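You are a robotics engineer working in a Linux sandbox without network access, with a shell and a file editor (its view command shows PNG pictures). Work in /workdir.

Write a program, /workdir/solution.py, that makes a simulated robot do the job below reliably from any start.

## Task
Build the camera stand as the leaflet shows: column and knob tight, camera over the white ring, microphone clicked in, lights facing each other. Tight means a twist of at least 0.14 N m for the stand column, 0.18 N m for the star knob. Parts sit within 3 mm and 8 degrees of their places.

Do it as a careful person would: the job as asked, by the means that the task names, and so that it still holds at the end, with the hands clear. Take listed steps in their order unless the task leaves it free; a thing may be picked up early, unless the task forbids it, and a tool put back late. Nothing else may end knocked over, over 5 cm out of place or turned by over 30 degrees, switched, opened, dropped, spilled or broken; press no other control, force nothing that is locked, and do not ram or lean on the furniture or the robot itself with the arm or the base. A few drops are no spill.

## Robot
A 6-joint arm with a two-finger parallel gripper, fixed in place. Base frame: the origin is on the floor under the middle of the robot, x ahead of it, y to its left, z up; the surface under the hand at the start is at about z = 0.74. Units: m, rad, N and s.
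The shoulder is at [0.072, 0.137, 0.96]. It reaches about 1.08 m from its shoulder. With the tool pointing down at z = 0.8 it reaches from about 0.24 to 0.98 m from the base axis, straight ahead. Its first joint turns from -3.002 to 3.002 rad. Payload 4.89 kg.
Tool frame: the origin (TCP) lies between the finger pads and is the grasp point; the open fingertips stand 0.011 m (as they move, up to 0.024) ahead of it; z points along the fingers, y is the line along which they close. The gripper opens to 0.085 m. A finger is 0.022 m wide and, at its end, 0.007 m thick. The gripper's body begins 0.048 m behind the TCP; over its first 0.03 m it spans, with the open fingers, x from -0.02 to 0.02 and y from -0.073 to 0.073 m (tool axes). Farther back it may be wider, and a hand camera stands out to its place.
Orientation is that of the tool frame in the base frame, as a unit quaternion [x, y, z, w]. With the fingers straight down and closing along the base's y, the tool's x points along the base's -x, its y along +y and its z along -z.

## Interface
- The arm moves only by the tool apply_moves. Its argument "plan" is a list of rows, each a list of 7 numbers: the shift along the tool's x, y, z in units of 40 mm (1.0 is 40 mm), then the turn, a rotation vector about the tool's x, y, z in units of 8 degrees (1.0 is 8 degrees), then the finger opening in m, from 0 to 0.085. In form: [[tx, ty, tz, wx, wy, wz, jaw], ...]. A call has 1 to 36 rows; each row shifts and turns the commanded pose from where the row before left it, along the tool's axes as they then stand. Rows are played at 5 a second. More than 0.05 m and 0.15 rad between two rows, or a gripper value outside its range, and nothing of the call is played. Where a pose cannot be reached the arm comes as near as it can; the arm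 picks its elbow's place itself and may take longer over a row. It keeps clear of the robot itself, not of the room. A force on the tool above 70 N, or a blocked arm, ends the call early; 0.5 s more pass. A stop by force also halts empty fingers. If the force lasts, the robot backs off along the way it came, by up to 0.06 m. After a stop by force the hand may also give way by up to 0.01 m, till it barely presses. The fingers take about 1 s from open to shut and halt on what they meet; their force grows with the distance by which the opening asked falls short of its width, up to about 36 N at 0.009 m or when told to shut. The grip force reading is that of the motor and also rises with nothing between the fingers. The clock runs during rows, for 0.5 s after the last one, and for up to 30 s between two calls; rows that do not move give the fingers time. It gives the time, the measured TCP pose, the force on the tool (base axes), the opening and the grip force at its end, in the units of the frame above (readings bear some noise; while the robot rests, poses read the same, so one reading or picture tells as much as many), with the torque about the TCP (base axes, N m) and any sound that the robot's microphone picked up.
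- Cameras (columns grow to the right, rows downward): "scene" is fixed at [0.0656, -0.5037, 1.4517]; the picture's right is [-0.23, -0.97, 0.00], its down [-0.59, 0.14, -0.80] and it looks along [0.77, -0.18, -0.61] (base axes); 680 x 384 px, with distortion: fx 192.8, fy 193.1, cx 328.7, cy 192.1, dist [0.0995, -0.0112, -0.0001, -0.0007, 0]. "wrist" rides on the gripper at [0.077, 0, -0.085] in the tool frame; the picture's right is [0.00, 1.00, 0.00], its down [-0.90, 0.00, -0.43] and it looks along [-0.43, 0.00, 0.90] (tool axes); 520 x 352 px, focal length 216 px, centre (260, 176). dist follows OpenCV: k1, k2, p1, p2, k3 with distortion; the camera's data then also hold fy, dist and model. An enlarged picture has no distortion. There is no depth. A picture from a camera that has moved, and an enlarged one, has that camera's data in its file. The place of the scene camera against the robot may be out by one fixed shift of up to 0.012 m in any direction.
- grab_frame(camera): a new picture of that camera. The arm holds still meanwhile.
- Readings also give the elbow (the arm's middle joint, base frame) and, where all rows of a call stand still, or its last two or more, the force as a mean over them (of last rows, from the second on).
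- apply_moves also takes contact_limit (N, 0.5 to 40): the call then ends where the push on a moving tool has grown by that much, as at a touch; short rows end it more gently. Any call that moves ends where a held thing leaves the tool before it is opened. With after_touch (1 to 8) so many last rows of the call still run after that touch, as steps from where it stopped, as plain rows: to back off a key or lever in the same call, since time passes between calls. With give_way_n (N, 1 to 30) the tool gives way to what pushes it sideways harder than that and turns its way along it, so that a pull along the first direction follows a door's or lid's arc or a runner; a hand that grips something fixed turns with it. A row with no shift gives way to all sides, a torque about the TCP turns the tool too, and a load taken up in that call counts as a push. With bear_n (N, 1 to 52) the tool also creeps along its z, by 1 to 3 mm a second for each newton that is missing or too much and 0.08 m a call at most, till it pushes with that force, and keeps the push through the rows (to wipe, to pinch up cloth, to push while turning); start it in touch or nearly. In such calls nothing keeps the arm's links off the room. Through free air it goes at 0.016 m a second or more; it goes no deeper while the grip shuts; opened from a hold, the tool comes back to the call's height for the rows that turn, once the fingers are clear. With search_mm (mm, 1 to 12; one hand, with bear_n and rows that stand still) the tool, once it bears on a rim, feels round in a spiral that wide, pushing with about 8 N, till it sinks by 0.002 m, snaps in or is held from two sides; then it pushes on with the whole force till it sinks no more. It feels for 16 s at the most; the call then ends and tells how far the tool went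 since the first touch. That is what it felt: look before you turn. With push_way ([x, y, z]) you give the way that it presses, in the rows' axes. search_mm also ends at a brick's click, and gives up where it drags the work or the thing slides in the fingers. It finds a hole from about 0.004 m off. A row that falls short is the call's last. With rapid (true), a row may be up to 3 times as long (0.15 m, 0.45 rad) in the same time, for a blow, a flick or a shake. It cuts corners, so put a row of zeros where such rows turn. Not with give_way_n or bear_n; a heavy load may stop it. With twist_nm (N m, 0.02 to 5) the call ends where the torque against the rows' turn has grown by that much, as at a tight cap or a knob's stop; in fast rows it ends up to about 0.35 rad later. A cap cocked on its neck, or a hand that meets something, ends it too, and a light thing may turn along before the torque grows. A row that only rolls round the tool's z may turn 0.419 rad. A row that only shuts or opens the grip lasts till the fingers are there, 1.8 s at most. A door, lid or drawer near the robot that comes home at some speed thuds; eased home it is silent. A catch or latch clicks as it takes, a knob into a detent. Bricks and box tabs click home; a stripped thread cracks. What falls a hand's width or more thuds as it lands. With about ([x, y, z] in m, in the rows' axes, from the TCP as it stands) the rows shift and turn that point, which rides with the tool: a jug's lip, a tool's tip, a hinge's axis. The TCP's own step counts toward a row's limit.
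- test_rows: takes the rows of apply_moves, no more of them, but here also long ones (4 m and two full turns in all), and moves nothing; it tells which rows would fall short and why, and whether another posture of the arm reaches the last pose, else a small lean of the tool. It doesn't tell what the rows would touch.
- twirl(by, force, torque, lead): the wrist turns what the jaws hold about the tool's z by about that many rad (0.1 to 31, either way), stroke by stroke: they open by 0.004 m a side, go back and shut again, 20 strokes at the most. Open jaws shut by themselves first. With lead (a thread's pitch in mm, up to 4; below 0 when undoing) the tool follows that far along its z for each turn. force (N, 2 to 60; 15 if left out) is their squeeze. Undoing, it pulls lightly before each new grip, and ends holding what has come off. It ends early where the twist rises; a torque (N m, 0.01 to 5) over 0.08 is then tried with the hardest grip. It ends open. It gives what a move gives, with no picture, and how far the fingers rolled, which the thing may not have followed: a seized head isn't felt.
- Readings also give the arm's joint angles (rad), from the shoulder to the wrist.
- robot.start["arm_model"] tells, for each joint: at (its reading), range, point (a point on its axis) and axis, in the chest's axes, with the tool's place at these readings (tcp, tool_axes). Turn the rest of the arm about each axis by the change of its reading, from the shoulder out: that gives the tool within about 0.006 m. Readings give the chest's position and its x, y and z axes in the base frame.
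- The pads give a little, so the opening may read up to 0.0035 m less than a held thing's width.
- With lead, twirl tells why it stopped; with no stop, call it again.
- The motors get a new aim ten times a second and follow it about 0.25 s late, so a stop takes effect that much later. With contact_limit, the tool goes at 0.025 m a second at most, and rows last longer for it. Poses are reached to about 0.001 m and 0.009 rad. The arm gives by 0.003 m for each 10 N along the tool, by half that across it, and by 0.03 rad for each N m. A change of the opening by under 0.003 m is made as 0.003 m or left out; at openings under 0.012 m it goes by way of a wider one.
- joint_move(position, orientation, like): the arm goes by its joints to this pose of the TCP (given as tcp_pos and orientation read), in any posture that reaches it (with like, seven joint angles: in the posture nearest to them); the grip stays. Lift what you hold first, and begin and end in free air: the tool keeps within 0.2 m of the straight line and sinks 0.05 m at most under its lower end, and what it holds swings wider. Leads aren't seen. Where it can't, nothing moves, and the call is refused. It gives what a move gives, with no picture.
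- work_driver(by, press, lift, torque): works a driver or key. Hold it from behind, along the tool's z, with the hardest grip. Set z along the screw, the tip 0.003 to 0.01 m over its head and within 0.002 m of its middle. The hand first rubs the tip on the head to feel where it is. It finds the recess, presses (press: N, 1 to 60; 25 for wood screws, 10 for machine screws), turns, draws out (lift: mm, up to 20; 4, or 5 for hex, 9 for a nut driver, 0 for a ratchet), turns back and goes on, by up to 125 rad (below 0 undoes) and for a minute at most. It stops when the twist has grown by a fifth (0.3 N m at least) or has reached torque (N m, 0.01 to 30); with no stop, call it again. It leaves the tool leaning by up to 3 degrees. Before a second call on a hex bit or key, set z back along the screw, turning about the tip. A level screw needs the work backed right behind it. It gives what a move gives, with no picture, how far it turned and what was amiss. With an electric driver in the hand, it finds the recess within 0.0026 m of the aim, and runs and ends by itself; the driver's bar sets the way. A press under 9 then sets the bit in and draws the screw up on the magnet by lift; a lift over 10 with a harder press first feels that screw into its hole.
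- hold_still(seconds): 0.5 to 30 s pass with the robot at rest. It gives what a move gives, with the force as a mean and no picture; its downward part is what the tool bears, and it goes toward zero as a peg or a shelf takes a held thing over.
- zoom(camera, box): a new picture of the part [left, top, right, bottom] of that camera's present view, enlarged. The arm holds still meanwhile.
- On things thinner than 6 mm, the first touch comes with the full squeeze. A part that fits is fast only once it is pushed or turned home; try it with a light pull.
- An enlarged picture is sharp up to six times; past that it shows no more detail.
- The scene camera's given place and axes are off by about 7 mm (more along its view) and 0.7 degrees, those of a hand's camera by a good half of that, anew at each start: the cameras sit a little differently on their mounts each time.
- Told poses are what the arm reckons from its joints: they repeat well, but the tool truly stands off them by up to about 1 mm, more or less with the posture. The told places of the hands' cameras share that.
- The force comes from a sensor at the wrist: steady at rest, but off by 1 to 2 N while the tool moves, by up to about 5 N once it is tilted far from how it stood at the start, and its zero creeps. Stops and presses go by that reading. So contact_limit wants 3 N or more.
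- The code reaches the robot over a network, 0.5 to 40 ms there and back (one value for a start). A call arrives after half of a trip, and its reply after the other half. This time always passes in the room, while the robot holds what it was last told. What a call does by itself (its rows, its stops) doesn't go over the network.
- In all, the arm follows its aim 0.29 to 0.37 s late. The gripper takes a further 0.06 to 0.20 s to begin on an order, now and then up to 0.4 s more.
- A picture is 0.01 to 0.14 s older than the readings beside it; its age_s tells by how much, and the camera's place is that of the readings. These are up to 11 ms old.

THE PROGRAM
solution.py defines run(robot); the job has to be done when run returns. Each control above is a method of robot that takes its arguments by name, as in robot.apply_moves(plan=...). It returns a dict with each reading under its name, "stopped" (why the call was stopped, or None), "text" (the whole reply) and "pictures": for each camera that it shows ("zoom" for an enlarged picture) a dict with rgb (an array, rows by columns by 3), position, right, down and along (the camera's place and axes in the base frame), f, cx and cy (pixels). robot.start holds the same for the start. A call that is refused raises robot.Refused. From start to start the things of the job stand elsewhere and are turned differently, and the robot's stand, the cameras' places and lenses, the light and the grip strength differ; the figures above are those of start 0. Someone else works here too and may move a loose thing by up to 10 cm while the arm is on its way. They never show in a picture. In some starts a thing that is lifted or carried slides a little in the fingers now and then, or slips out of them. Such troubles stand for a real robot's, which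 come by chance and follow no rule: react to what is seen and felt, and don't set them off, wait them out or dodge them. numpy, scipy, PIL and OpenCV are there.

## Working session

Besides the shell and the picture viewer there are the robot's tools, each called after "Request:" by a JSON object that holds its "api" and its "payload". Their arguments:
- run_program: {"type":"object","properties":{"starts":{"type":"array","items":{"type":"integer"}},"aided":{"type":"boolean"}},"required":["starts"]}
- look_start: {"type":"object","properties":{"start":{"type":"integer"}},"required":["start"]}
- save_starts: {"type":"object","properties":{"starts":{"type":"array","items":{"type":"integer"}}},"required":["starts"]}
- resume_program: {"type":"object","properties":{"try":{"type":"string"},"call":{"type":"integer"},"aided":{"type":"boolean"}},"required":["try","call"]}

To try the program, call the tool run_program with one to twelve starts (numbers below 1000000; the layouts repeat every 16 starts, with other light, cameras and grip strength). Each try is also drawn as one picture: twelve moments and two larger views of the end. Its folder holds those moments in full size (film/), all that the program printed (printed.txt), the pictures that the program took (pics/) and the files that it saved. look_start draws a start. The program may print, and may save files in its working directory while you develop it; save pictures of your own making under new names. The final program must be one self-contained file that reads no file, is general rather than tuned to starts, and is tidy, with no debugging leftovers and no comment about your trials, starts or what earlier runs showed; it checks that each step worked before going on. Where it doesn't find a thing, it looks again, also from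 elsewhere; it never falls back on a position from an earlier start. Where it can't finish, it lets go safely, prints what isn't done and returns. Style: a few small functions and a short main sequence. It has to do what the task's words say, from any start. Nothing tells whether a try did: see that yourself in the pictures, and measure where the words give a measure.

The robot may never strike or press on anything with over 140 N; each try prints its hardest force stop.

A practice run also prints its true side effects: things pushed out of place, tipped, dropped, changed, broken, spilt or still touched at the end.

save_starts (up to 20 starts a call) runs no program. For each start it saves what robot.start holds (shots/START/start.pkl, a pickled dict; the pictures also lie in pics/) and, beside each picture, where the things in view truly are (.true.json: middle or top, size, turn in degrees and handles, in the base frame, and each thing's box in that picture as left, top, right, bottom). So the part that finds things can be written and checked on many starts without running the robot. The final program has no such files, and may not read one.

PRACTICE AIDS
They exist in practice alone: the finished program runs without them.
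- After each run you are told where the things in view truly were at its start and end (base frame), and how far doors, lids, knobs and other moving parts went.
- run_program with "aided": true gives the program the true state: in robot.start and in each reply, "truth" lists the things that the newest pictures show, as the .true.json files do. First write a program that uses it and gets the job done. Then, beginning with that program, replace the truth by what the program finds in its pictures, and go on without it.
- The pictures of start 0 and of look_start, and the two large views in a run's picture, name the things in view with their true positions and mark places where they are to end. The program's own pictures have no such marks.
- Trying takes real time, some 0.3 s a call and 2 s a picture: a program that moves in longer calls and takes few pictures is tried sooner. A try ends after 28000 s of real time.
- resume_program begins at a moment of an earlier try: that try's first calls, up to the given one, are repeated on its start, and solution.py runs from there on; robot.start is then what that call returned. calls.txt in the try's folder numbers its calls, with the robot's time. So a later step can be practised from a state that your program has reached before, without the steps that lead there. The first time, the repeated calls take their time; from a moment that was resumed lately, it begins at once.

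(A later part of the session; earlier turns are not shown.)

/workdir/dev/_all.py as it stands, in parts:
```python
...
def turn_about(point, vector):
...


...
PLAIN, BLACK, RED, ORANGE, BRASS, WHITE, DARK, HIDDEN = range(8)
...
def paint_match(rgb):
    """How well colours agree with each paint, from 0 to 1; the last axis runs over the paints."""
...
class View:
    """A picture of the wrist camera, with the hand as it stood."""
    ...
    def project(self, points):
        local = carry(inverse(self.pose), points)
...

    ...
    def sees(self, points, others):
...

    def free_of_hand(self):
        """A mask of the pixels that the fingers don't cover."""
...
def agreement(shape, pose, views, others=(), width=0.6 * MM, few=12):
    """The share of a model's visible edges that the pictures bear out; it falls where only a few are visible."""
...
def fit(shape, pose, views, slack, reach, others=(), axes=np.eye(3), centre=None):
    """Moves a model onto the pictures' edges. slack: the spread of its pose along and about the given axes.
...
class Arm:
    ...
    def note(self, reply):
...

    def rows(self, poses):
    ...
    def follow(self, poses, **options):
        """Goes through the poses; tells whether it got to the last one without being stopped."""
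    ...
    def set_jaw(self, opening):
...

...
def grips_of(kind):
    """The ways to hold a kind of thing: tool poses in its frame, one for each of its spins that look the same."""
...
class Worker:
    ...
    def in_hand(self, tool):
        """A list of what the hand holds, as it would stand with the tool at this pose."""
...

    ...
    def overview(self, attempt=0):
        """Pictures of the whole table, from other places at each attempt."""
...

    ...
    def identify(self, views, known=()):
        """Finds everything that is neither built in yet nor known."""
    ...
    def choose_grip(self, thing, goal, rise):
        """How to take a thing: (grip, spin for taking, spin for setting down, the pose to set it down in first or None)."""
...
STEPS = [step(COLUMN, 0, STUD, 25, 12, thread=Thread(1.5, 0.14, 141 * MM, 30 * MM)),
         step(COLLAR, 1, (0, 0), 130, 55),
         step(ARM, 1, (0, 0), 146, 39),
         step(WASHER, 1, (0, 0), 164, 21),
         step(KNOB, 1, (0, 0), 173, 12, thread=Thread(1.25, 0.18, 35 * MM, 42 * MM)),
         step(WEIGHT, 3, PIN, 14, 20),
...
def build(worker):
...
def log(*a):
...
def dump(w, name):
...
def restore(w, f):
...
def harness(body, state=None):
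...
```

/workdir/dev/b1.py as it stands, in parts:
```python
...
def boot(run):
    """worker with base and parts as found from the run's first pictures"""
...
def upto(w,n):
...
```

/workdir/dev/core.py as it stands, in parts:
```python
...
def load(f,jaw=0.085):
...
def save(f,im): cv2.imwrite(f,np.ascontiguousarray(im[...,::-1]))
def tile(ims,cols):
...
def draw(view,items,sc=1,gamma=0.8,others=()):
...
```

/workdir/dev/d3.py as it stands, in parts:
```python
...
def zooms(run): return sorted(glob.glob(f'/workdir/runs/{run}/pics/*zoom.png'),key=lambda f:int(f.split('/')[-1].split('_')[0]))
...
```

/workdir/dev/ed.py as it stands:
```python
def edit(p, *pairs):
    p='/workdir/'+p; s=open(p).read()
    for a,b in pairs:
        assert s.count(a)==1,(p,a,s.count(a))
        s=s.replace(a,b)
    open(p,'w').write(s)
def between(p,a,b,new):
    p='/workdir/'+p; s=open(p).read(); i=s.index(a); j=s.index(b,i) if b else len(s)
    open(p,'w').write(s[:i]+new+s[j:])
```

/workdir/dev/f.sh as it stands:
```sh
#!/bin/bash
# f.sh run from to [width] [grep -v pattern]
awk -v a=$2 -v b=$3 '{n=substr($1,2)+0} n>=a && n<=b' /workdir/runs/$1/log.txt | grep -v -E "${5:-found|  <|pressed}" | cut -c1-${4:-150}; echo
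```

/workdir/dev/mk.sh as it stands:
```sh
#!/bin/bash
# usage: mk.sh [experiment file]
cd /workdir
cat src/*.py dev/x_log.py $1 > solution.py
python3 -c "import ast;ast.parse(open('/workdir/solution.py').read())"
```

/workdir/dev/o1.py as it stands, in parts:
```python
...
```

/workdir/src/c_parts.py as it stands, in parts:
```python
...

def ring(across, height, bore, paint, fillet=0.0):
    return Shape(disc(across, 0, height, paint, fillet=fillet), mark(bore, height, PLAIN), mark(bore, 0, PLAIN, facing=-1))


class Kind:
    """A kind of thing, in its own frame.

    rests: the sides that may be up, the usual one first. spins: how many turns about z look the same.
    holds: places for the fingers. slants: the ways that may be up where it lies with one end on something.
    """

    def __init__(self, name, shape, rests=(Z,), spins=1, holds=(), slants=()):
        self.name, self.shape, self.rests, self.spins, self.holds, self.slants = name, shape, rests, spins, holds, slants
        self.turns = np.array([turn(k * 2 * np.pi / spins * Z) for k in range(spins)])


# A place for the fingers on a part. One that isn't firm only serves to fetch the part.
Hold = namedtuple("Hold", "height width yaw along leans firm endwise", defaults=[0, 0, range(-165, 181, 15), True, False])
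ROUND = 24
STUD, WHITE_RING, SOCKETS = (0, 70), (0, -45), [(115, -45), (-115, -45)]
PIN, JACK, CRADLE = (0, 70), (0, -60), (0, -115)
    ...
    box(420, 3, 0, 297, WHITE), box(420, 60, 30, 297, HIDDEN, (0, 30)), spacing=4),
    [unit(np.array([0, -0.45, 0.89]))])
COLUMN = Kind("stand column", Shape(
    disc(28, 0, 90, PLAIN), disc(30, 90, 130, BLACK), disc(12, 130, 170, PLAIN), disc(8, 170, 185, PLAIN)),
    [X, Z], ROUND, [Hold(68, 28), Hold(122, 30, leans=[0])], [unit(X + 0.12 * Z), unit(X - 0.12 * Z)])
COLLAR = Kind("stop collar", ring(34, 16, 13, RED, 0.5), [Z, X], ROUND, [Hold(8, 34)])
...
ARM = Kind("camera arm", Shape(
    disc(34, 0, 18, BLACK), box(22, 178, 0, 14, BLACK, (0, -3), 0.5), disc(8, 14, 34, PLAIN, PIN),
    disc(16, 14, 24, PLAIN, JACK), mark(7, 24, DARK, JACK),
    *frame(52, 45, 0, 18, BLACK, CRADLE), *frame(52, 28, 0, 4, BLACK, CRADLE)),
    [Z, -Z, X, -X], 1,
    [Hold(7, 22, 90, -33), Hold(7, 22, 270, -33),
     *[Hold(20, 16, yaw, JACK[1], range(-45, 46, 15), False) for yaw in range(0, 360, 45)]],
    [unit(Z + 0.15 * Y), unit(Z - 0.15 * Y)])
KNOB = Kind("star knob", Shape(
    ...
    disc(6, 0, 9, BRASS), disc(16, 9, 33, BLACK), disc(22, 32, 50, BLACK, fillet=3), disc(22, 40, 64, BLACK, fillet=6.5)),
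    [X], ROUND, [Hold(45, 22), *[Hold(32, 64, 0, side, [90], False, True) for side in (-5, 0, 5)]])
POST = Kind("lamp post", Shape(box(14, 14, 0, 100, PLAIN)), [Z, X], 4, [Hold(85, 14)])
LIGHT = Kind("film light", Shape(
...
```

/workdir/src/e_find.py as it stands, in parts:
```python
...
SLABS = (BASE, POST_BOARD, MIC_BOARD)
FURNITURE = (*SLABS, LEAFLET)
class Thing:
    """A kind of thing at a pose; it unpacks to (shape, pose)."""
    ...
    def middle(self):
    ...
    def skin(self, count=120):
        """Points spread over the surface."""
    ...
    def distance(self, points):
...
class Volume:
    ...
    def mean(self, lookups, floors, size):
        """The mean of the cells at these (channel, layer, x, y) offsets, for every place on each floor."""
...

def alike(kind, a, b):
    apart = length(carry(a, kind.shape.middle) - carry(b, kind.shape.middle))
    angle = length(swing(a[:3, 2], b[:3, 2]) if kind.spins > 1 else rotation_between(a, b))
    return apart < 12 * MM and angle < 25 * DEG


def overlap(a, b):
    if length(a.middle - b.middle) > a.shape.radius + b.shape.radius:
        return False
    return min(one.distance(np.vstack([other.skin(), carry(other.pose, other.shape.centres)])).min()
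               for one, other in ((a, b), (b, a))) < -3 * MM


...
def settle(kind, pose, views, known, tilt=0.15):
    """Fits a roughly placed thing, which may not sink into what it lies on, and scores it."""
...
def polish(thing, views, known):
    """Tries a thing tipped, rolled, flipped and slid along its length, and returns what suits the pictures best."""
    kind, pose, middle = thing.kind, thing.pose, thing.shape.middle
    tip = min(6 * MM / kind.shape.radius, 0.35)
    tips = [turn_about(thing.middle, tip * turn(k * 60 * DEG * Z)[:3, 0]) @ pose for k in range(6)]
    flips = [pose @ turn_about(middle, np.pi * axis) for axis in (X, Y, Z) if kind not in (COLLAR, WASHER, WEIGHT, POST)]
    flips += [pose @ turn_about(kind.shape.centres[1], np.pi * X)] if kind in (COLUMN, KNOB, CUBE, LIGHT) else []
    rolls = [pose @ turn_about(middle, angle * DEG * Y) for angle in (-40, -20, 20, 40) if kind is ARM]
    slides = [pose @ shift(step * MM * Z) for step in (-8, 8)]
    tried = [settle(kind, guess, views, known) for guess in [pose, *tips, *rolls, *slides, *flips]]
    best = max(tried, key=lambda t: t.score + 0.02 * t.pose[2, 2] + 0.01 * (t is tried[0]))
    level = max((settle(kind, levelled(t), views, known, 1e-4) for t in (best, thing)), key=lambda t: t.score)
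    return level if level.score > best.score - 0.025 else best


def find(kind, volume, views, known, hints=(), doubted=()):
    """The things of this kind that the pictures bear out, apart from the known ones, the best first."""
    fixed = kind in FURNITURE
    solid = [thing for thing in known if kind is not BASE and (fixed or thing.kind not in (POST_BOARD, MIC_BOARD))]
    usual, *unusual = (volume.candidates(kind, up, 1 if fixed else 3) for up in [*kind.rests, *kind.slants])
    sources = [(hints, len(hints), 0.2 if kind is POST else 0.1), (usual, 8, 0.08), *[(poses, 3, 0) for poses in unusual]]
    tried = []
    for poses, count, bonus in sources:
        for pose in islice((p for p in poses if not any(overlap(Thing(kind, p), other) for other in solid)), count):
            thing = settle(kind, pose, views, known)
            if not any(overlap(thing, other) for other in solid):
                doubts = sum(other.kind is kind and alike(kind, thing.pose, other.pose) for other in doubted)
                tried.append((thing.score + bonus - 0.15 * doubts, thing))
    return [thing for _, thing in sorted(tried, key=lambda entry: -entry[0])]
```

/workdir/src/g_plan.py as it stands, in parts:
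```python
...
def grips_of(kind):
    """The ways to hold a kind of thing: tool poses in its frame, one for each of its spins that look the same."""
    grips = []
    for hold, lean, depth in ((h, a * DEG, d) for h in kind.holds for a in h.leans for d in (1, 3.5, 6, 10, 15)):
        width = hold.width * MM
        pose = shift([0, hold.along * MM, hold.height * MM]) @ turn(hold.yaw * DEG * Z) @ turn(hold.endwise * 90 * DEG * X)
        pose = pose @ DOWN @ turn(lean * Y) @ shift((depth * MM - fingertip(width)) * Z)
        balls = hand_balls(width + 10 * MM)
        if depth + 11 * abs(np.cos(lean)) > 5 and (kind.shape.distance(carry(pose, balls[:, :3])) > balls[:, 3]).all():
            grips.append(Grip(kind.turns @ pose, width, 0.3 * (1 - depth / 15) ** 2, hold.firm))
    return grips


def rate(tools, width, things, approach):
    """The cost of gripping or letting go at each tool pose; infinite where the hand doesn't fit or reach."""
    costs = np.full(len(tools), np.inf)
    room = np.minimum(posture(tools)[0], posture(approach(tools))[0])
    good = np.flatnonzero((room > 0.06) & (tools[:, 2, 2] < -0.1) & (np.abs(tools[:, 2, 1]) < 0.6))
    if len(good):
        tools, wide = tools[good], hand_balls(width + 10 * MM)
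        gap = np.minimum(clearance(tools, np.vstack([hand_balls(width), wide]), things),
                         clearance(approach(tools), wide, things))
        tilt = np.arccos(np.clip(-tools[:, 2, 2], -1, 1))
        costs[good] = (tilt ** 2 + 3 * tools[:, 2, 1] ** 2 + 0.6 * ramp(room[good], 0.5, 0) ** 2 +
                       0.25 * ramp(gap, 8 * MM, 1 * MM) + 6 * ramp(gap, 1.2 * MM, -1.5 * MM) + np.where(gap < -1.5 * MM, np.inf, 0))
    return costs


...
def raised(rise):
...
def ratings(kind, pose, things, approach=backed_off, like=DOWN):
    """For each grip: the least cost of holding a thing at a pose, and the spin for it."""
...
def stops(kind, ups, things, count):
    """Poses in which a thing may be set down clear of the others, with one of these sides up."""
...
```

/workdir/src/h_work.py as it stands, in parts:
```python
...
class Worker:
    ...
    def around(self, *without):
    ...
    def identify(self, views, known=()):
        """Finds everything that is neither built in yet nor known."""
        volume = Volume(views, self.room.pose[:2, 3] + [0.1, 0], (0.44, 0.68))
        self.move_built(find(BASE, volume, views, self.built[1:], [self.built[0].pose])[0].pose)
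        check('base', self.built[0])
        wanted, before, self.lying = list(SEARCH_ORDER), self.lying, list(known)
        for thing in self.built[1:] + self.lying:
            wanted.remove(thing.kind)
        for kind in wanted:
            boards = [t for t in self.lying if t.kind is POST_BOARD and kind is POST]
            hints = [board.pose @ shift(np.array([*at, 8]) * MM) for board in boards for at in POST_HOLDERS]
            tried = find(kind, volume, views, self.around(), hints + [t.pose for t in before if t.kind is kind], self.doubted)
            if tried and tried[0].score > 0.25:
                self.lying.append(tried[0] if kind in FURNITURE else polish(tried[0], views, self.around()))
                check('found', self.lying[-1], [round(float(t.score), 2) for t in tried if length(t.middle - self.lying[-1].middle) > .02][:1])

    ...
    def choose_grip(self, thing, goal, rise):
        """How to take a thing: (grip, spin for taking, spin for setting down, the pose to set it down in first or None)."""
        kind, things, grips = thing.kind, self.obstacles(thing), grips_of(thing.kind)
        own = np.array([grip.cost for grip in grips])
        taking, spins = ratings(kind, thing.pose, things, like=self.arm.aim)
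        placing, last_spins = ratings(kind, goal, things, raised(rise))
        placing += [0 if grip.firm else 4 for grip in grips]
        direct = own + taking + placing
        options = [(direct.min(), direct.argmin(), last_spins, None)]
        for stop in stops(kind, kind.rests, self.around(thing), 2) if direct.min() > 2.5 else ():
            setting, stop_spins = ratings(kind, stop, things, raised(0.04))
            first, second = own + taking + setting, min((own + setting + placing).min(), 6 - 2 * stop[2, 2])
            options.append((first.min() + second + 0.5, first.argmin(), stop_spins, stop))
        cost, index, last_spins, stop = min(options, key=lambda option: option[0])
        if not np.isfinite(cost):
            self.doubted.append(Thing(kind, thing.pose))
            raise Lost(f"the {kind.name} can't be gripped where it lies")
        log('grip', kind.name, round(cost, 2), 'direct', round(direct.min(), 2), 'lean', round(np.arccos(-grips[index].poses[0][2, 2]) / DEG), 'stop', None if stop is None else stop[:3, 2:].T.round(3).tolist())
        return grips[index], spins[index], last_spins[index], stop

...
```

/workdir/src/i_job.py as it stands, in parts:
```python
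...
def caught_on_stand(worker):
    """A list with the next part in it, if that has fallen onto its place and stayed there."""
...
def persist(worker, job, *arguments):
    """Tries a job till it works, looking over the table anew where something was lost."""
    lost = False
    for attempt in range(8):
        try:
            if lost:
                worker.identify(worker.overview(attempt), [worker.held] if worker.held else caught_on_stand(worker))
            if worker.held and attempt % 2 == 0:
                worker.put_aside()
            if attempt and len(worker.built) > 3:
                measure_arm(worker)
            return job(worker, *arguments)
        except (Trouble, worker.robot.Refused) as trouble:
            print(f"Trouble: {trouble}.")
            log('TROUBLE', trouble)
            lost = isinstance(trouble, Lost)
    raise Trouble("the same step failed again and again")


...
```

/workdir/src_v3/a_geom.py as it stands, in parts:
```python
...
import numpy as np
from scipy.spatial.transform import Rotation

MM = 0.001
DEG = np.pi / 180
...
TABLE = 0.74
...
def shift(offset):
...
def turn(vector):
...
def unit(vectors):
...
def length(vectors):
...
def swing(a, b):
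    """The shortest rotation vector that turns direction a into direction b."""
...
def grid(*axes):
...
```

```bash
cd /workdir/dev; python3 - <<'E'
from ed import *
edit('src/c_parts.py',
('''    rests: the sides that may be up, the usual one first. spins: how many turns about z look the same.
    holds: places for the fingers. slants: the ways that may be up where it lies with one end on something.
    """

    def __init__(self, name, shape, rests=(Z,), spins=1, holds=(), slants=()):
        self.name, self.shape, self.rests, self.spins, self.holds, self.slants = name, shape, rests, spins, holds, slants
''','''    rests: the sides that may be up, the usual one first. spins: how many turns about z look the same.
    holds: places for the fingers. slants: the ways that may be up where it lies with one end on something.
    brinks: the ways up in which it is let go, so that it topples towards its usual side.
    """

    def __init__(self, name, shape, rests=(Z,), spins=1, holds=(), slants=(), brinks=()):
        self.name, self.shape, self.rests, self.spins = name, shape, rests, spins
        self.holds, self.slants, self.brinks = holds, slants, brinks
'''),
('''Hold = namedtuple("Hold", "height width yaw along leans firm endwise", defaults=[0, 0, range(-165, 181, 15), True, False])
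''','''Hold = namedtuple("Hold", "height width yaw along leans firm roll", defaults=[0, 0, range(-165, 181, 15), True, 0])
'''),
("Hold(32, 64, 0, side, [90], False, True) for side in (-5, 0, 5)]])","Hold(32, 64, 0, side, [90], False, 90) for side in (-5, 0, 5)]], tipped(X, Z, 17, -17))"),
("[unit(X + 0.12 * Z), unit(X - 0.12 * Z)])","tipped(X, Z, 7, -7, 13, -13, 20, -20))"),
("[Z, X], 4, [Hold(85, 14)])","[Z, X], 4, [Hold(85, 14)], tipped(X, Z, 10, 20))"),
("""     *[Hold(20, 16, yaw, JACK[1], range(-45, 46, 15), False) for yaw in range(0, 360, 45)]],
    [unit(Z + 0.15 * Y), unit(Z - 0.15 * Y)])""","""     *[Hold(20, 16, yaw, JACK[1], range(-45, 46, 15), False) for yaw in range(0, 360, 45)],
     *[Hold(7, 14, 90, along, firm=False, roll=roll) for along in (-34, 38) for roll in (90, -90)],
     *[Hold(7, width, yaw, along, firm=False) for along, width in ((38, 22), (CRADLE[1], 52)) for yaw in (90, 270)]],
    tipped(Z, Y, 8, -8, 17, -17), tipped(Z, X, 52, -52, 128, -128))"""),
("unit(np.array([0, -0.45, 0.89]))])","unit(np.array([0, -0.45, 0.89]))])"),
('''def ring(across''','''def tipped(up, towards, *angles):
    return [up * np.cos(angle * DEG) + towards * np.sin(angle * DEG) for angle in angles]


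def ring(across'''))
edit('src/g_plan.py',("turn(hold.endwise * 90 * DEG * X)","turn(hold.roll * DEG * X)"),("(np.abs(tools[:, 2, 1]) < 0.6))","(np.abs(tools[:, 2, 1]) < 0.82))"))
edit('src/e_find.py',
("def overlap(a, b):","def overlap(a, b, depth=3 * MM):"),("((a, b), (b, a))) < -3 * MM","((a, b), (b, a))) < -depth"),
("""        for pose in islice((p for p in poses if not any(overlap(Thing(kind, p), other) for other in solid)), count):
""","""        free = (pose for pose in poses if not any(overlap(Thing(kind, pose), other, (7 if other.kind in SLABS else 3) * MM)
                                                  for other in solid))
        for pose in islice(free, count):
"""),
('''def alike(kind''','''def black_rods(views, middle, span, known):
    """Yields the middles and directions of the blackest rods in the space round a place, whichever way they point."""
    cell, low = 5 * MM, np.array([*(middle[:2] - [0.34, 0.6]), TABLE])
    size = np.array([150, 240, 52])
    points = low + cell * grid(*map(np.arange, size)).astype(np.float32)
    total, count = np.zeros(len(points)), np.full(len(points), 0.5)
    for view in views:
        free = view.free_of_hand().astype(np.float32)
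        layers = np.dstack([paint_match(view.rgb)[..., BLACK] * free, free])
        black, seen = cv2.remap(layers, view.project(points)[0].astype(np.float32).reshape(size[0], -1, 2), None, 0).reshape(-1, 2).T
        total, count = total + black, count + seen
    black = (total / count) ** 3
    dark = np.flatnonzero(black > 0.05)
    for thing in known:
        black[dark[thing.distance(points[dark]) < 4 * MM]] = 0
    ends = points[np.random.default_rng(0).choice(len(points), (2, 200000), p=(black + 1e-9) ** 2 / ((black + 1e-9) ** 2).sum())]
    middles, ways = ends.mean(0), unit(ends[1] - ends[0])
    rods = middles[:, None] + ways[:, None] * np.linspace(-span / 2, span / 2, 24)[:, None]
    scores = map_coordinates(black.reshape(size), np.moveaxis((rods - low) / cell, -1, 0), order=1).mean(1)
    for _ in range(3):
        best = scores.argmax()
        yield middles[best], ways[best]
        scores[(length(middles - middles[best]) < 0.05) & (np.abs(ways @ ways[best]) > 0.97)] = 0


def propped(kind, views, middle, known):
    """Yields the likely poses of a long black thing that may lean on others."""
    shape = kind.shape
    for centre, way in black_rods(views, middle, (shape.high - shape.low)[1], known):
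        guesses = [shift(centre + slide * MM * way) @ turn(swing(Y, end * way)) @ turn(roll * DEG * Y) @ shift(-shape.middle * Y - 7 * MM * Z)
                   for slide, end, roll in product((-16, -8, 0, 8, 16), (1, -1), range(0, 360, 30))]
        yield from sorted(guesses, key=lambda pose: -agreement(shape, pose, views, known, 2.5 * MM))[:4]


def alike(kind'''))
edit('src/a_geom.py',("from scipy.spatial.transform","from scipy.ndimage import map_coordinates\nfrom scipy.spatial.transform"))
edit('src/h_work.py',
("""        for stop in stops(kind, kind.rests, self.around(thing), 2) if direct.min() > 2.5 else ():
            setting, stop_spins = ratings(kind, stop, things, raised(0.04))
            first, second = own + taking + setting, min((own + setting + placing).min(), 6 - 2 * stop[2, 2])
""","""        for stop in stops(kind, [*kind.rests, *kind.brinks], self.around(thing), 2) if direct.min() > 2.5 else ():
            setting, stop_spins = ratings(kind, stop, things, raised(0.04))
            first, second = own + taking + setting, min((own + setting + placing).min(), 6 - 2 * stop[2, 2])
            if any(stop[2, :3] @ up > 0.99 for up in kind.brinks):
                second = 3.5 - stop[2, 2]
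"""))
E
cat > b2.py <<'E'
from b1 import *
run='031_start108'; w=boot(run); upto(w,2); Zs=zooms(run); ims=[]
calls=open(f'/workdir/runs/{run}/calls.txt').read()
known=w.built+[t for t in w.lying if t.kind in FURNITURE]
for a in (len(Zs)-18,len(Zs)-33,len(Zs)-48):
    V=[load(f,0.085) for f in Zs[a:a+12]]; print([round(v.pose[2,3],2) for v in V])
    t0=time.time()
    print([(m.round(3).tolist(),d.round(2).tolist()) for m,d in black_rods(V,w.room.pose[:3,3],.227,known)],time.time()-t0)
    T=[settle(ARM,p,V,known) for p in propped(ARM,V,w.room.pose[:3,3],known)]
    print([round(float(t.score),2) for t in T],time.time()-t0); t=polish(max(T,key=lambda t:t.score),V,known); print(t.score,t.middle,t.pose[2,:3])
    ims+=[draw(v,[t],1,.7) for v in sorted(V,key=lambda v:-v.sees(t.skin(),[]).mean())[:3]]
save('/workdir/pics/o.png',tile([cv2.resize(i,None,fx=.8,fy=.8) for i in ims[:6]],3))
E
python3 b2.py
```

```text
[np.float64(1.15), np.float64(1.15), np.float64(1.15), np.float64(1.15), np.float64(1.15), np.float64(1.16), np.float64(1.16), np.float64(1.16), np.float64(1.16), np.float64(1.16), np.float64(1.15), np.float64(1.15)]
[([0.727, -0.298, 0.775], [0.0, 0.0, 0.0]), ([0.727, -0.298, 0.775], [0.0, 0.0, 0.0]), ([0.727, -0.298, 0.775], [0.0, 0.0, 0.0])] 4.045629978179932
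[0.02, 0.02, 0.02, 0.02, 0.02, 0.02, 0.02, 0.02, 0.02, 0.02, 0.02, 0.02] 50.31281566619873
0.017342861205052768 [ 0.7212 -0.2977  0.7831] [ 0. -0.  1.]
[np.float64(1.15), np.float64(1.15), np.float64(1.15), np.float64(1.15), np.float64(1.15), np.float64(1.16), np.float64(1.16), np.float64(1.16), np.float64(1.16), np.float64(1.16), np.float64(1.15), np.float64(1.15)]
[([0.627, -0.178, 0.84], [0.0, 0.0, 0.0]), ([0.627, -0.178, 0.84], [0.0, 0.0, 0.0]), ([0.627, -0.178, 0.84], [0.0, 0.0, 0.0])] 4.350563287734985
[0.02, 0.02, 0.02, 0.02, 0.02, 0.02, 0.02, 0.02, 0.02, 0.02, 0.02, 0.02] 51.00094294548035
0.018792671418136953 [ 0.6144 -0.1786  0.8398] [1. 0. 0.]
[np.float64(1.15), np.float64(1.15), np.float64(1.15), np.float64(1.15), np.float64(1.15), np.float64(1.16), np.float64(1.16), np.float64(1.16), np.float64(1.16), np.float64(1.16), np.float64(1.15), np.float64(1.15)]
[([0.652, -0.358, 0.755], [0.0, 0.0, 0.0]), ([0.652, -0.358, 0.755], [0.0, 0.0, 0.0]), ([0.652, -0.358, 0.755], [0.0, 0.0, 0.0])] 3.9424729347229004
[0.02, 0.02, 0.02, 0.02, 0.02, 0.02, 0.02, 0.02, 0.02, 0.02, 0.02, 0.02] 54.04614210128784
0.018249966022074845 [ 0.643  -0.3586  0.7734] [ 1.  0. -0.]
```

```bash
cd /workdir/dev; python3 - <<'E'
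from ed import *
edit('src/e_find.py',("order=1).mean(1)\n","order=1).mean(1)\n    scores[length(ends[1] - ends[0]) < 0.04] = 0\n"))
s=open('b2.py').read().replace("; print([round(v.pose[2,3],2) for v in V])",""); open('b2.py','w').write(s)
E
python3 b2.py
```

```text
[([0.607, -0.178, 0.852], [0.04, -0.27, -0.96]), ([0.609, -0.188, 0.802], [-0.07, 0.29, 0.95]), ([0.604, -0.166, 0.905], [-0.04, 0.11, 0.99])] 4.123929262161255
[0.23, 0.21, 0.26, 0.29, 0.16, 0.11, 0.08, 0.11, 0.19, 0.18, 0.22, 0.18] 40.908900022506714
0.34747780118248317 [ 0.615  -0.1697  0.8518] [ 0.0892 -0.9613 -0.2607]
[([0.604, -0.181, 0.855], [-0.14, 0.25, 0.96]), ([0.622, -0.181, 0.85], [0.11, 0.27, 0.96]), ([0.622, -0.193, 0.795], [0.0, 0.24, 0.97])] 3.846365213394165
[0.21, 0.21, 0.19, 0.26, 0.27, 0.27, 0.13, 0.18, 0.06, 0.06, 0.09, 0.09] 46.579564332962036
0.5661857147557571 [ 0.6142 -0.1901  0.8543] [-0.0009 -0.9716  0.2368]
[([0.607, -0.181, 0.855], [-0.14, 0.21, 0.97]), ([0.619, -0.181, 0.842], [-0.12, -0.27, -0.96]), ([0.609, -0.196, 0.805], [-0.13, 0.22, 0.97])] 4.316334009170532
[0.18, 0.18, 0.18, 0.5, 0.15, 0.15, 0.34, 0.12, 0.17, 0.18, 0.17, 0.18] 44.73842453956604
0.5914225112028375 [ 0.6141 -0.1902  0.8544] [-0.0043 -0.9712  0.2383]
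```

View /workdir/pics/o.png

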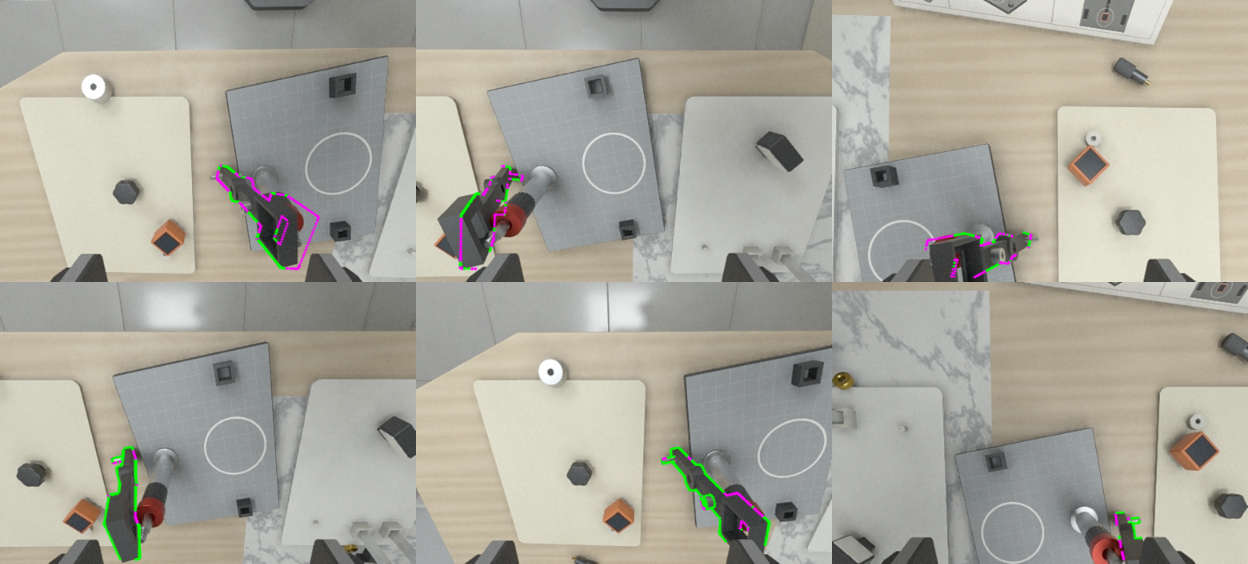

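```bash
cd /workdir/dev; python3 - <<'E'
from ed import *
between('src/e_find.py','def black_rods','def alike(kind','''def blackness(views, points):
    """For a block of points in space: the share of the pictures that show black there."""
    total, count = 0, 0.5
    for view in views:
        free = view.free_of_hand().astype(np.float32)
        layers = np.dstack([paint_match(view.rgb)[..., BLACK] * free, free])
        shown = cv2.remap(layers, view.project(points)[0].astype(np.float32), None, cv2.INTER_NEAREST)
        total, count = total + shown[..., 0], count + shown[..., 1]
    return total / count


def black_rods(views, middle, span, known):
    """Yields the middles and directions of the blackest rods in the space round a place, whichever way they point."""
    cell, size, low = 5 * MM, (150, 240, 52), np.array([*(middle[:2] - [0.34, 0.6]), TABLE])
    points = low + cell * grid(*map(np.arange, size))
    black = blackness(views, points.reshape(size[0], -1, 3)).ravel().astype(float) ** 3 + 1e-9
    dark = np.flatnonzero(black > 0.05)
    for thing in known:
        black[dark[thing.distance(points[dark]) < 4 * MM]] = 0
    one, other = np.random.default_rng(0).choice(points, (2, 200000), p=black ** 2 / (black ** 2).sum())
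    middles, ways = (one + other) / 2, unit(other - one)
    rods = middles[:, None] + ways[:, None] * np.linspace(-span / 2, span / 2, 24)[:, None]
    scores = map_coordinates(black.reshape(size), ((rods - low) / cell).T, order=1).mean(0) * (length(other - one) > 0.04)
    for _ in range(2):
        best = scores.argmax()
        yield middles[best], ways[best]
        scores[(length(middles - middles[best]) < 0.08) & (np.abs(ways @ ways[best]) > 0.95)] = 0


def propped_arms(views, middle, known):
    """Yields likely poses of the camera arm, also where it leans steeply on something."""
    shape = ARM.shape
    for centre, way in black_rods(views, middle, (shape.high - shape.low)[1], known):
        near = sorted(views, key=lambda view: -view.sees(centre + np.arange(-4, 5)[:, None] * 0.025 * way, []).sum())[:6]
        tried = []
        for end, roll in product((1, -1), range(0, 360, 30)):
            pose = shift(centre) @ turn(swing(Y, end * way)) @ turn(roll * DEG * Y) @ shift(-shape.middle * Y - 7 * MM * Z)
            tried.append(fit(shape, pose, near, [8 * MM] * 3 + [0.2] * 3, 20 * MM, known))
        yield from sorted(tried, key=lambda pose: -agreement(shape, pose, near, known, MM))[:3]


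''')
edit('src/e_find.py',("""turn_about(middle, angle * DEG * Y) for angle in (-40, -20, 20, 40) if kind is ARM]""",
"""turn_about(7 * MM * Z, angle * DEG * Y) for angle in (-90, -40, -20, 20, 40, 90, 180) if kind is ARM]"""))
edit('src/h_work.py',("""            tried = find(kind, volume""","""            hints += propped_arms(views, self.room.pose[:3, 3], self.around()) if kind is ARM else []
            tried = find(kind, volume"""))
s=open('b2.py').read().replace("propped(ARM,V,","propped_arms(V,").replace("    print([(m.round","    #print([(m.round"); open('b2.py','w').write(s)
E
python3 b2.py
```

```text
[0.52, 0.27, 0.23, 0.14, 0.06, 0.12] 25.470512628555298
0.5223809196040101 [ 0.6143 -0.1901  0.8546] [-0.0013 -0.9712  0.2382]
[0.57, 0.57, 0.57, 0.57, 0.57, 0.24] 21.30357003211975
0.5666215317878266 [ 0.6142 -0.1901  0.8543] [-0.0009 -0.9716  0.2368]
[0.58, 0.58, 0.58, 0.58, 0.21, 0.18] 24.53727912902832
0.577809051595319 [ 0.6142 -0.1902  0.8544] [-0.0033 -0.9713  0.2379]
```

```bash
cd /workdir/dev; cat > b3.py <<'E'
from b1 import *
import core
def mkstate(run,n):
    w=boot(run); upto(w,n-1)
    d=dict(mount=View.mount_error,aim=np.eye(4),jaw=.085,room=w.room.pose,built=[(t.kind.name,t.pose) for t in w.built],lying=[(t.kind.name,t.pose) for t in w.lying],call=0,held=None)
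    pickle.dump(d,open(f'/workdir/runs/{run}/state_{n}.pkl','wb')); return w
if __name__=='__main__':
  core.log=lambda *a:print('   ',*a) if a[0]=='grip' else None
  print(len(grips_of(ARM)))
  for run,n,a,jaw in (('031_start106',1,15,0),('031_start107',3,15,.085),('031_start108',3,33,.085)):
    w=mkstate(run,n); Zs=zooms(run); V=[load(f,jaw) for f in Zs[len(Zs)-a:len(Zs)-a+12]]; t0=time.time(); w.identify(V); st=STEPS[n-1]
    t=[t for t in w.lying if t.kind is st.kind][0]; print(run,t.score,t.middle,t.pose[2,:3],time.time()-t0); t0=time.time()
    g,s,l,stop=w.choose_grip(t,w.built[st.parent].pose@st.seat,st.depth+.02); print(g.width,(t.pose@g.poses[s])[:3,2],None if stop is None else (stop[2,:3],(stop@g.poses[l])[:3,2]),time.time()-t0)
E
python3 b3.py; for r in 106 107 108; do tail -1 ../runs/031_start$r/calls.txt; done
```

```text
903
031_start106 0.5635422025124315 [ 0.9116 -0.1021  0.762 ] [ 0.9768  0.0075 -0.2142] 111.3375780582428
    grip stand column 2.31 direct 3.86 lean 105 stop [[1.0, -0.0, 0.0], [0.596, -0.161, 0.773]]
0.028 [ 0.0455  0.0094 -0.9989] (array([1., 0., 0.]), array([ 0.2588, -0.    , -0.9659])) 3.9046454429626465
031_start107 0.5539931518943926 [ 0.6739 -0.2645  0.779 ] [ 0.9944 -0.1055  0.0079] 121.80621576309204
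    grip camera arm 5.16 direct inf lean 90 stop [[0.0, 0.788, 0.616], [0.658, -0.247, 0.779]]
0.014 [-0.0656  0.083  -0.9944] (array([0.788 , 0.    , 0.6157]), array([ 0.    ,  0.6157, -0.788 ])) 5.564932107925415
031_start108 0.5657096052805701 [ 0.6142 -0.1901  0.8543] [-0.0008 -0.9716  0.2368] 110.09463095664978
    grip camera arm 1.13 direct 1.13 lean 30 stop None
0.022 [-0.0979  0.7163 -0.6909] None 0.16423940658569336
379 972.1 s apply_moves
513 1309.6 s apply_moves
527 1390.2 s apply_moves
```

```bash
cd /workdir; sed -i 's/for attempt in range(8):/for attempt in range(12):/' src/i_job.py; cat > dev/e11.py <<'E'
def body(w):
    t=w.arm.reply['time_s']; f=min([(972,'031_start106/state_1.pkl'),(1310,'031_start107/state_3.pkl'),(1390,'031_start108/state_3.pkl')],key=lambda e:abs(e[0]-t))[1]
    restore(w,'/workdir/runs/'+f); w.arm.aim=w.arm.pose; NOW[0]=STEPS[len(w.built)-1].kind.name
    w.identify(w.overview(1), caught_on_stand(w))
    persist(w, mount, STEPS[len(w.built)-1])
run=harness(body)
E
dev/mk.sh dev/e11.py
```

```text
(no output)
```

Request:
{"api": "resume_program", "payload": {"try": "031_start107", "call": 513, "aided": true}}

```text
start 107: the program ran to its end; ended at 1569 s after 114 calls; force stops 0; side effects: none; picture: runs/032_start107/film.png
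truly, at the start (base frame, m): camera stand base middle [0.695, -0.189, 0.76], turned -95.0 degrees; stop collar middle [0.694, 0.054, 0.756], turned -77.0 degrees; camera arm middle [0.737, -0.646, 0.763], turned 119.0 degrees; brass washer middle [0.688, 0.257, 0.744], turned -66.0 degrees; counterweight middle [0.677, -0.455, 0.759], turned 116.0 degrees; cube camera middle [0.807, -0.484, 0.77], turned 178.0 degrees; lamp post middle [0.828, 0.19, 0.798], turned -90.0 degrees; film light middle [0.864, 0.306, 0.767], turned 159.0 degrees; lamp post middle [0.828, 0.13, 0.798], turned -90.0 degrees; film light middle [0.655, 0.119, 0.776], turned -76.0 degrees; stand column middle [0.776, 0.191, 0.763], turned 70.0 degrees; star knob middle [0.709, -0.529, 0.763], turned 115.0 degrees; microphone middle [0.871, -0.493, 0.759], turned 146.0 degrees; door lever middle [0.489, 0.622, 1.021], turned to -0.0 degrees (shut 0.0, open 40.0); door middle [0.2, 0.622, 0.999], turned to 0.0 degrees (shut 0.0, open 100.0); white parts board middle [0.713, 0.11, 0.754], turned -90.0 degrees
truly, at the end (base frame, m): camera stand base middle [0.695, -0.189, 0.76], turned -95.0 degrees; stop collar middle [0.764, -0.195, 0.903], turned -72.0 degrees; camera arm middle [0.737, -0.193, 0.927], turned -95.0 degrees; brass washer middle [0.688, 0.257, 0.744], turned -66.0 degrees; counterweight middle [0.677, -0.455, 0.759], turned 116.0 degrees; cube camera middle [0.807, -0.484, 0.77], turned 178.0 degrees; lamp post middle [0.828, 0.19, 0.798], turned -90.0 degrees; film light middle [0.864, 0.306, 0.767], turned 159.0 degrees; lamp post middle [0.828, 0.13, 0.798], turned -90.0 degrees; film light middle [0.655, 0.119, 0.776], turned -76.0 degrees; stand column middle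 [0.765, -0.195, 0.857], turned -123.0 degrees; star knob middle [0.709, -0.529, 0.763], turned 115.0 degrees; microphone middle [0.868, -0.498, 0.759], turned -125.0 degrees
truly, parts that move: door lever turns from 0 (shut) to 40 (open) degrees: -0 at the start, -0 to -0 on the way, -0 at the end; door turns from 0 (shut) to 100 (open) degrees: 0 at the start, 0 to 0 on the way, 0 at the end
```

Request:
{"api": "resume_program", "payload": {"try": "031_start108", "call": 527, "aided": true}}

```text
start 108: the program ran to its end; ended at 1591 s after 91 calls; force stops 0; side effects: none; picture: runs/033_start108/film.png
truly, at the start (base frame, m): camera stand base middle [0.606, -0.073, 0.76], turned -169.0 degrees; stop collar middle [0.71, 0.304, 0.756], turned -91.0 degrees; camera arm middle [0.661, -0.525, 0.764], turned -117.0 degrees; brass washer middle [0.837, 0.231, 0.749], turned -65.0 degrees; counterweight middle [0.489, -0.392, 0.756], turned -67.0 degrees; cube camera middle [0.714, -0.298, 0.77], turned 84.0 degrees; lamp post middle [0.778, 0.29, 0.798], turned -90.0 degrees; film light middle [0.871, 0.28, 0.754], turned -94.0 degrees; lamp post middle [0.778, 0.23, 0.798], turned -90.0 degrees; film light middle [0.573, 0.215, 0.776], turned 47.0 degrees; stand column middle [0.681, 0.21, 0.763], turned -89.0 degrees; star knob middle [0.643, -0.367, 0.763], turned -121.0 degrees; microphone middle [0.881, -0.382, 0.751], turned 147.0 degrees; white parts board middle [0.663, 0.21, 0.754], turned -90.0 degrees
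truly, at the end (base frame, m): camera stand base middle [0.607, -0.073, 0.76], turned -169.0 degrees; stop collar middle [0.62, -0.141, 0.903], turned -104.0 degrees; camera arm middle [0.615, -0.114, 0.927], turned -169.0 degrees; brass washer middle [0.837, 0.231, 0.749], turned -65.0 degrees; counterweight middle [0.489, -0.392, 0.756], turned -67.0 degrees; cube camera middle [0.726, -0.302, 0.77], turned 44.0 degrees; lamp post middle [0.778, 0.29, 0.798], turned -90.0 degrees; film light middle [0.871, 0.28, 0.754], turned -94.0 degrees; lamp post middle [0.778, 0.23, 0.798], turned -90.0 degrees; film light middle [0.573, 0.215, 0.776], turned 47.0 degrees; stand column middle [0.62, -0.142, 0.857], turned 92.0 degrees; star knob middle [0.643, -0.367, 0.763], turned -121.0 degrees; microphone middle [0.881, -0.382, 0.751], turned 147.0 degrees
truly, parts that move: door lever turns from 0 (shut) to 40 (open) degrees: -0 at the start, -0 to -0 on the way, -0 at the end
```

```bash
cd /workdir; for r in 032_start107 033_start108; do dev/f.sh $r 0 999 150 "found (stop|brass|count|lamp|film|star|cube|micro|white|cream|leaf)|  <|pressed|FINAL|base base"; done
```

```text
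[42 1386s] perched camera arm 0.05 err [ 62.4  74.  197. ] tilt 0v90 yaw -42.3 BAD
[42 1386s] found camera arm 0.55 err [0.  1.5 0.2] tilt 90v90 [0.29]
[43 1418s] grip camera arm 5.2 direct inf lean 90 stop [[0.0, 0.788, 0.616], [0.658, -0.246, 0.779]]
[51 1434s] inspect camera arm 0.47 err [ 0.1  1.  -0. ] tilt 90v90 [ 0.11  -0.525 -0.232]
[51 1434s] grip camera arm 5.16 direct inf lean 90 stop [[0.0, 0.788, 0.616], [0.658, -0.246, 0.779]]
[55 1451s] grasped 0.014 0.014 [-0.4 -0.7  1.7] [ 0.345 -0.48   0.147]
[59 1458s] held camera arm 0.67 err [-0.3  0.6 -0.2] tilt 52v52 0 [0.67 0.67 0.71] [-0.211  0.338  0.069] [ 0.104 -0.674  0.155]
[62 1468s] set down [-0.4  0.2 -6.4] [ 1.1 -1.2  4. ]
[65 1475s] grip camera arm 1.61 direct 4.79 lean 15 stop [[0.0, 0.0, 1.0], [0.65, -0.214, 0.758]]
[72 1492s] inspect camera arm 0.59 err [-0.1  0.7 -0.5] tilt 0v0 yaw 0.2 [ 0.6 -8.5 -7.3]
[72 1492s] grip camera arm 0.38 direct 0.38 lean 0 stop None
[81 1509s] inspect camera arm 0.53 err [-0.5  0.3  0.2] tilt 0v0 yaw 0.1 [-0.352 -0.34   0.703]
[81 1509s] grip camera arm 0.31 direct 0.31 lean 0 stop None
[84 1519s] grasped 0.022 0.022 [-0.6 -0.7  1.6] [0.517 0.429 0.34 ]
[94 1533s] parent stand column 0.57 err [-0.6  0.9  0.4] tilt 0v0 [-0.022  0.119 -0.12 ] -0.0
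[95 1533s] held camera arm 0.71 err [-0.7  0.7 -0.1] tilt 0v0 yaw -0.2 0 [0.71 0.71 0.72] [0.009 0.471 0.01 ] [-0.013 -0.149  0.227]
[96 1538s] trimmed [ 0.5 -0.1 46.9]
[98 1545s] lowered [-0.143 -0.911  0.276] [-0.5 -1.   1.9] 0
[107 1556s] inspect camera arm 0.63 err [-0.4  1.  -0.3] tilt 3v3 yaw -0.1 [-0.336  0.739 -1.498]
[107 1556s] misfit [0.6 0.  2.7]
[113 1569s] END 167 s cpu

[43 1473s] perched camera arm 0.06 err [-14.   73.2  73.3] tilt 0v76 yaw -153.6 BAD
[43 1473s] found camera arm 0.54 err [ 0.2 -0.2  0.5] tilt 76v76 [0.17]
[44 1505s] grip camera arm 1.12 direct 1.12 lean 30 stop None
[54 1522s] inspect camera arm 0.58 err [ 0.8 -0.4  0.3] tilt 76v76 [ 0.549 -0.159 -0.119]
[54 1522s] grip camera arm 1.09 direct 1.09 lean 30 stop None
[58 1534s] grasped 0.0221 0.022 [0.1 0.  3. ] [-0.19  -0.078 -0.172]
[70 1552s] parent stand column 0.61 err [ 0.7  0.9 -0.7] tilt 0v0 [-0.108  1.424 -0.177] -0.0
[71 1552s] held camera arm 0.69 err [ 0.3 -0.4  0.8] tilt 0v0 yaw 0.2 0 [0.69 0.69 0.69] [0.09  0.18  0.255] [-0.063 -0.517 -0.032]
[74 1559s] trimmed [ 0.4 -0.4 46.7]
[76 1566s] lowered [-0.043 -0.405  0.575] [ 1.9 -1.3  1.9] 0
[85 1578s] inspect camera arm 0.7 err [ 0.8 -0.3  0. ] tilt 3v3 yaw -0.6 [ 0.414  0.28  -1.489]
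[85 1578s] misfit [1.1 0.4 3. ]
[90 1591s] END 136 s cpu
```

```bash
cd /workdir; cat > dev/e12.py <<'E'
def body(w):
    rng=np.random.default_rng(int(w.robot.start['pictures']['wrist']['rgb'].sum())); left={}; plain=w.arm.travel
    def travel(poses):
        n=len(w.built)
        if w.held and left.setdefault(n,2 if w.held.kind is ARM else 0 if rng.random()<.25 else 1)>0 and rng.random()<.3:
            left[n]-=1; k=rng.integers(len(poses)); rows=w.arm.rows(poses[:k+3])[-36:]
            if len(poses[:k+3])<=30:
                for r in rows[max(len(rows)-3,0):]: r[6]=min(w.arm.width+.012,.085)
                w.arm.note(w.robot.apply_moves(plan=rows+[[0.]*6+[rows[-1][6]]]*2 if len(rows)<35 else rows)); w.arm.aim=w.arm.pose
                log('DROP',w.held.kind.name,w.in_hand(w.arm.pose)[0].middle)
                w.arm.follow([raised(.03)(w.arm.aim)],contact_limit=10) if False else None
                w.arm.set_jaw(0); return True
        return plain(poses)
    w.arm.travel=travel
    build(w)
run=harness(body)
E
sed -i '/if False else None/d' dev/e12.py; dev/mk.sh dev/e12.py
```

```text
(no output)
```

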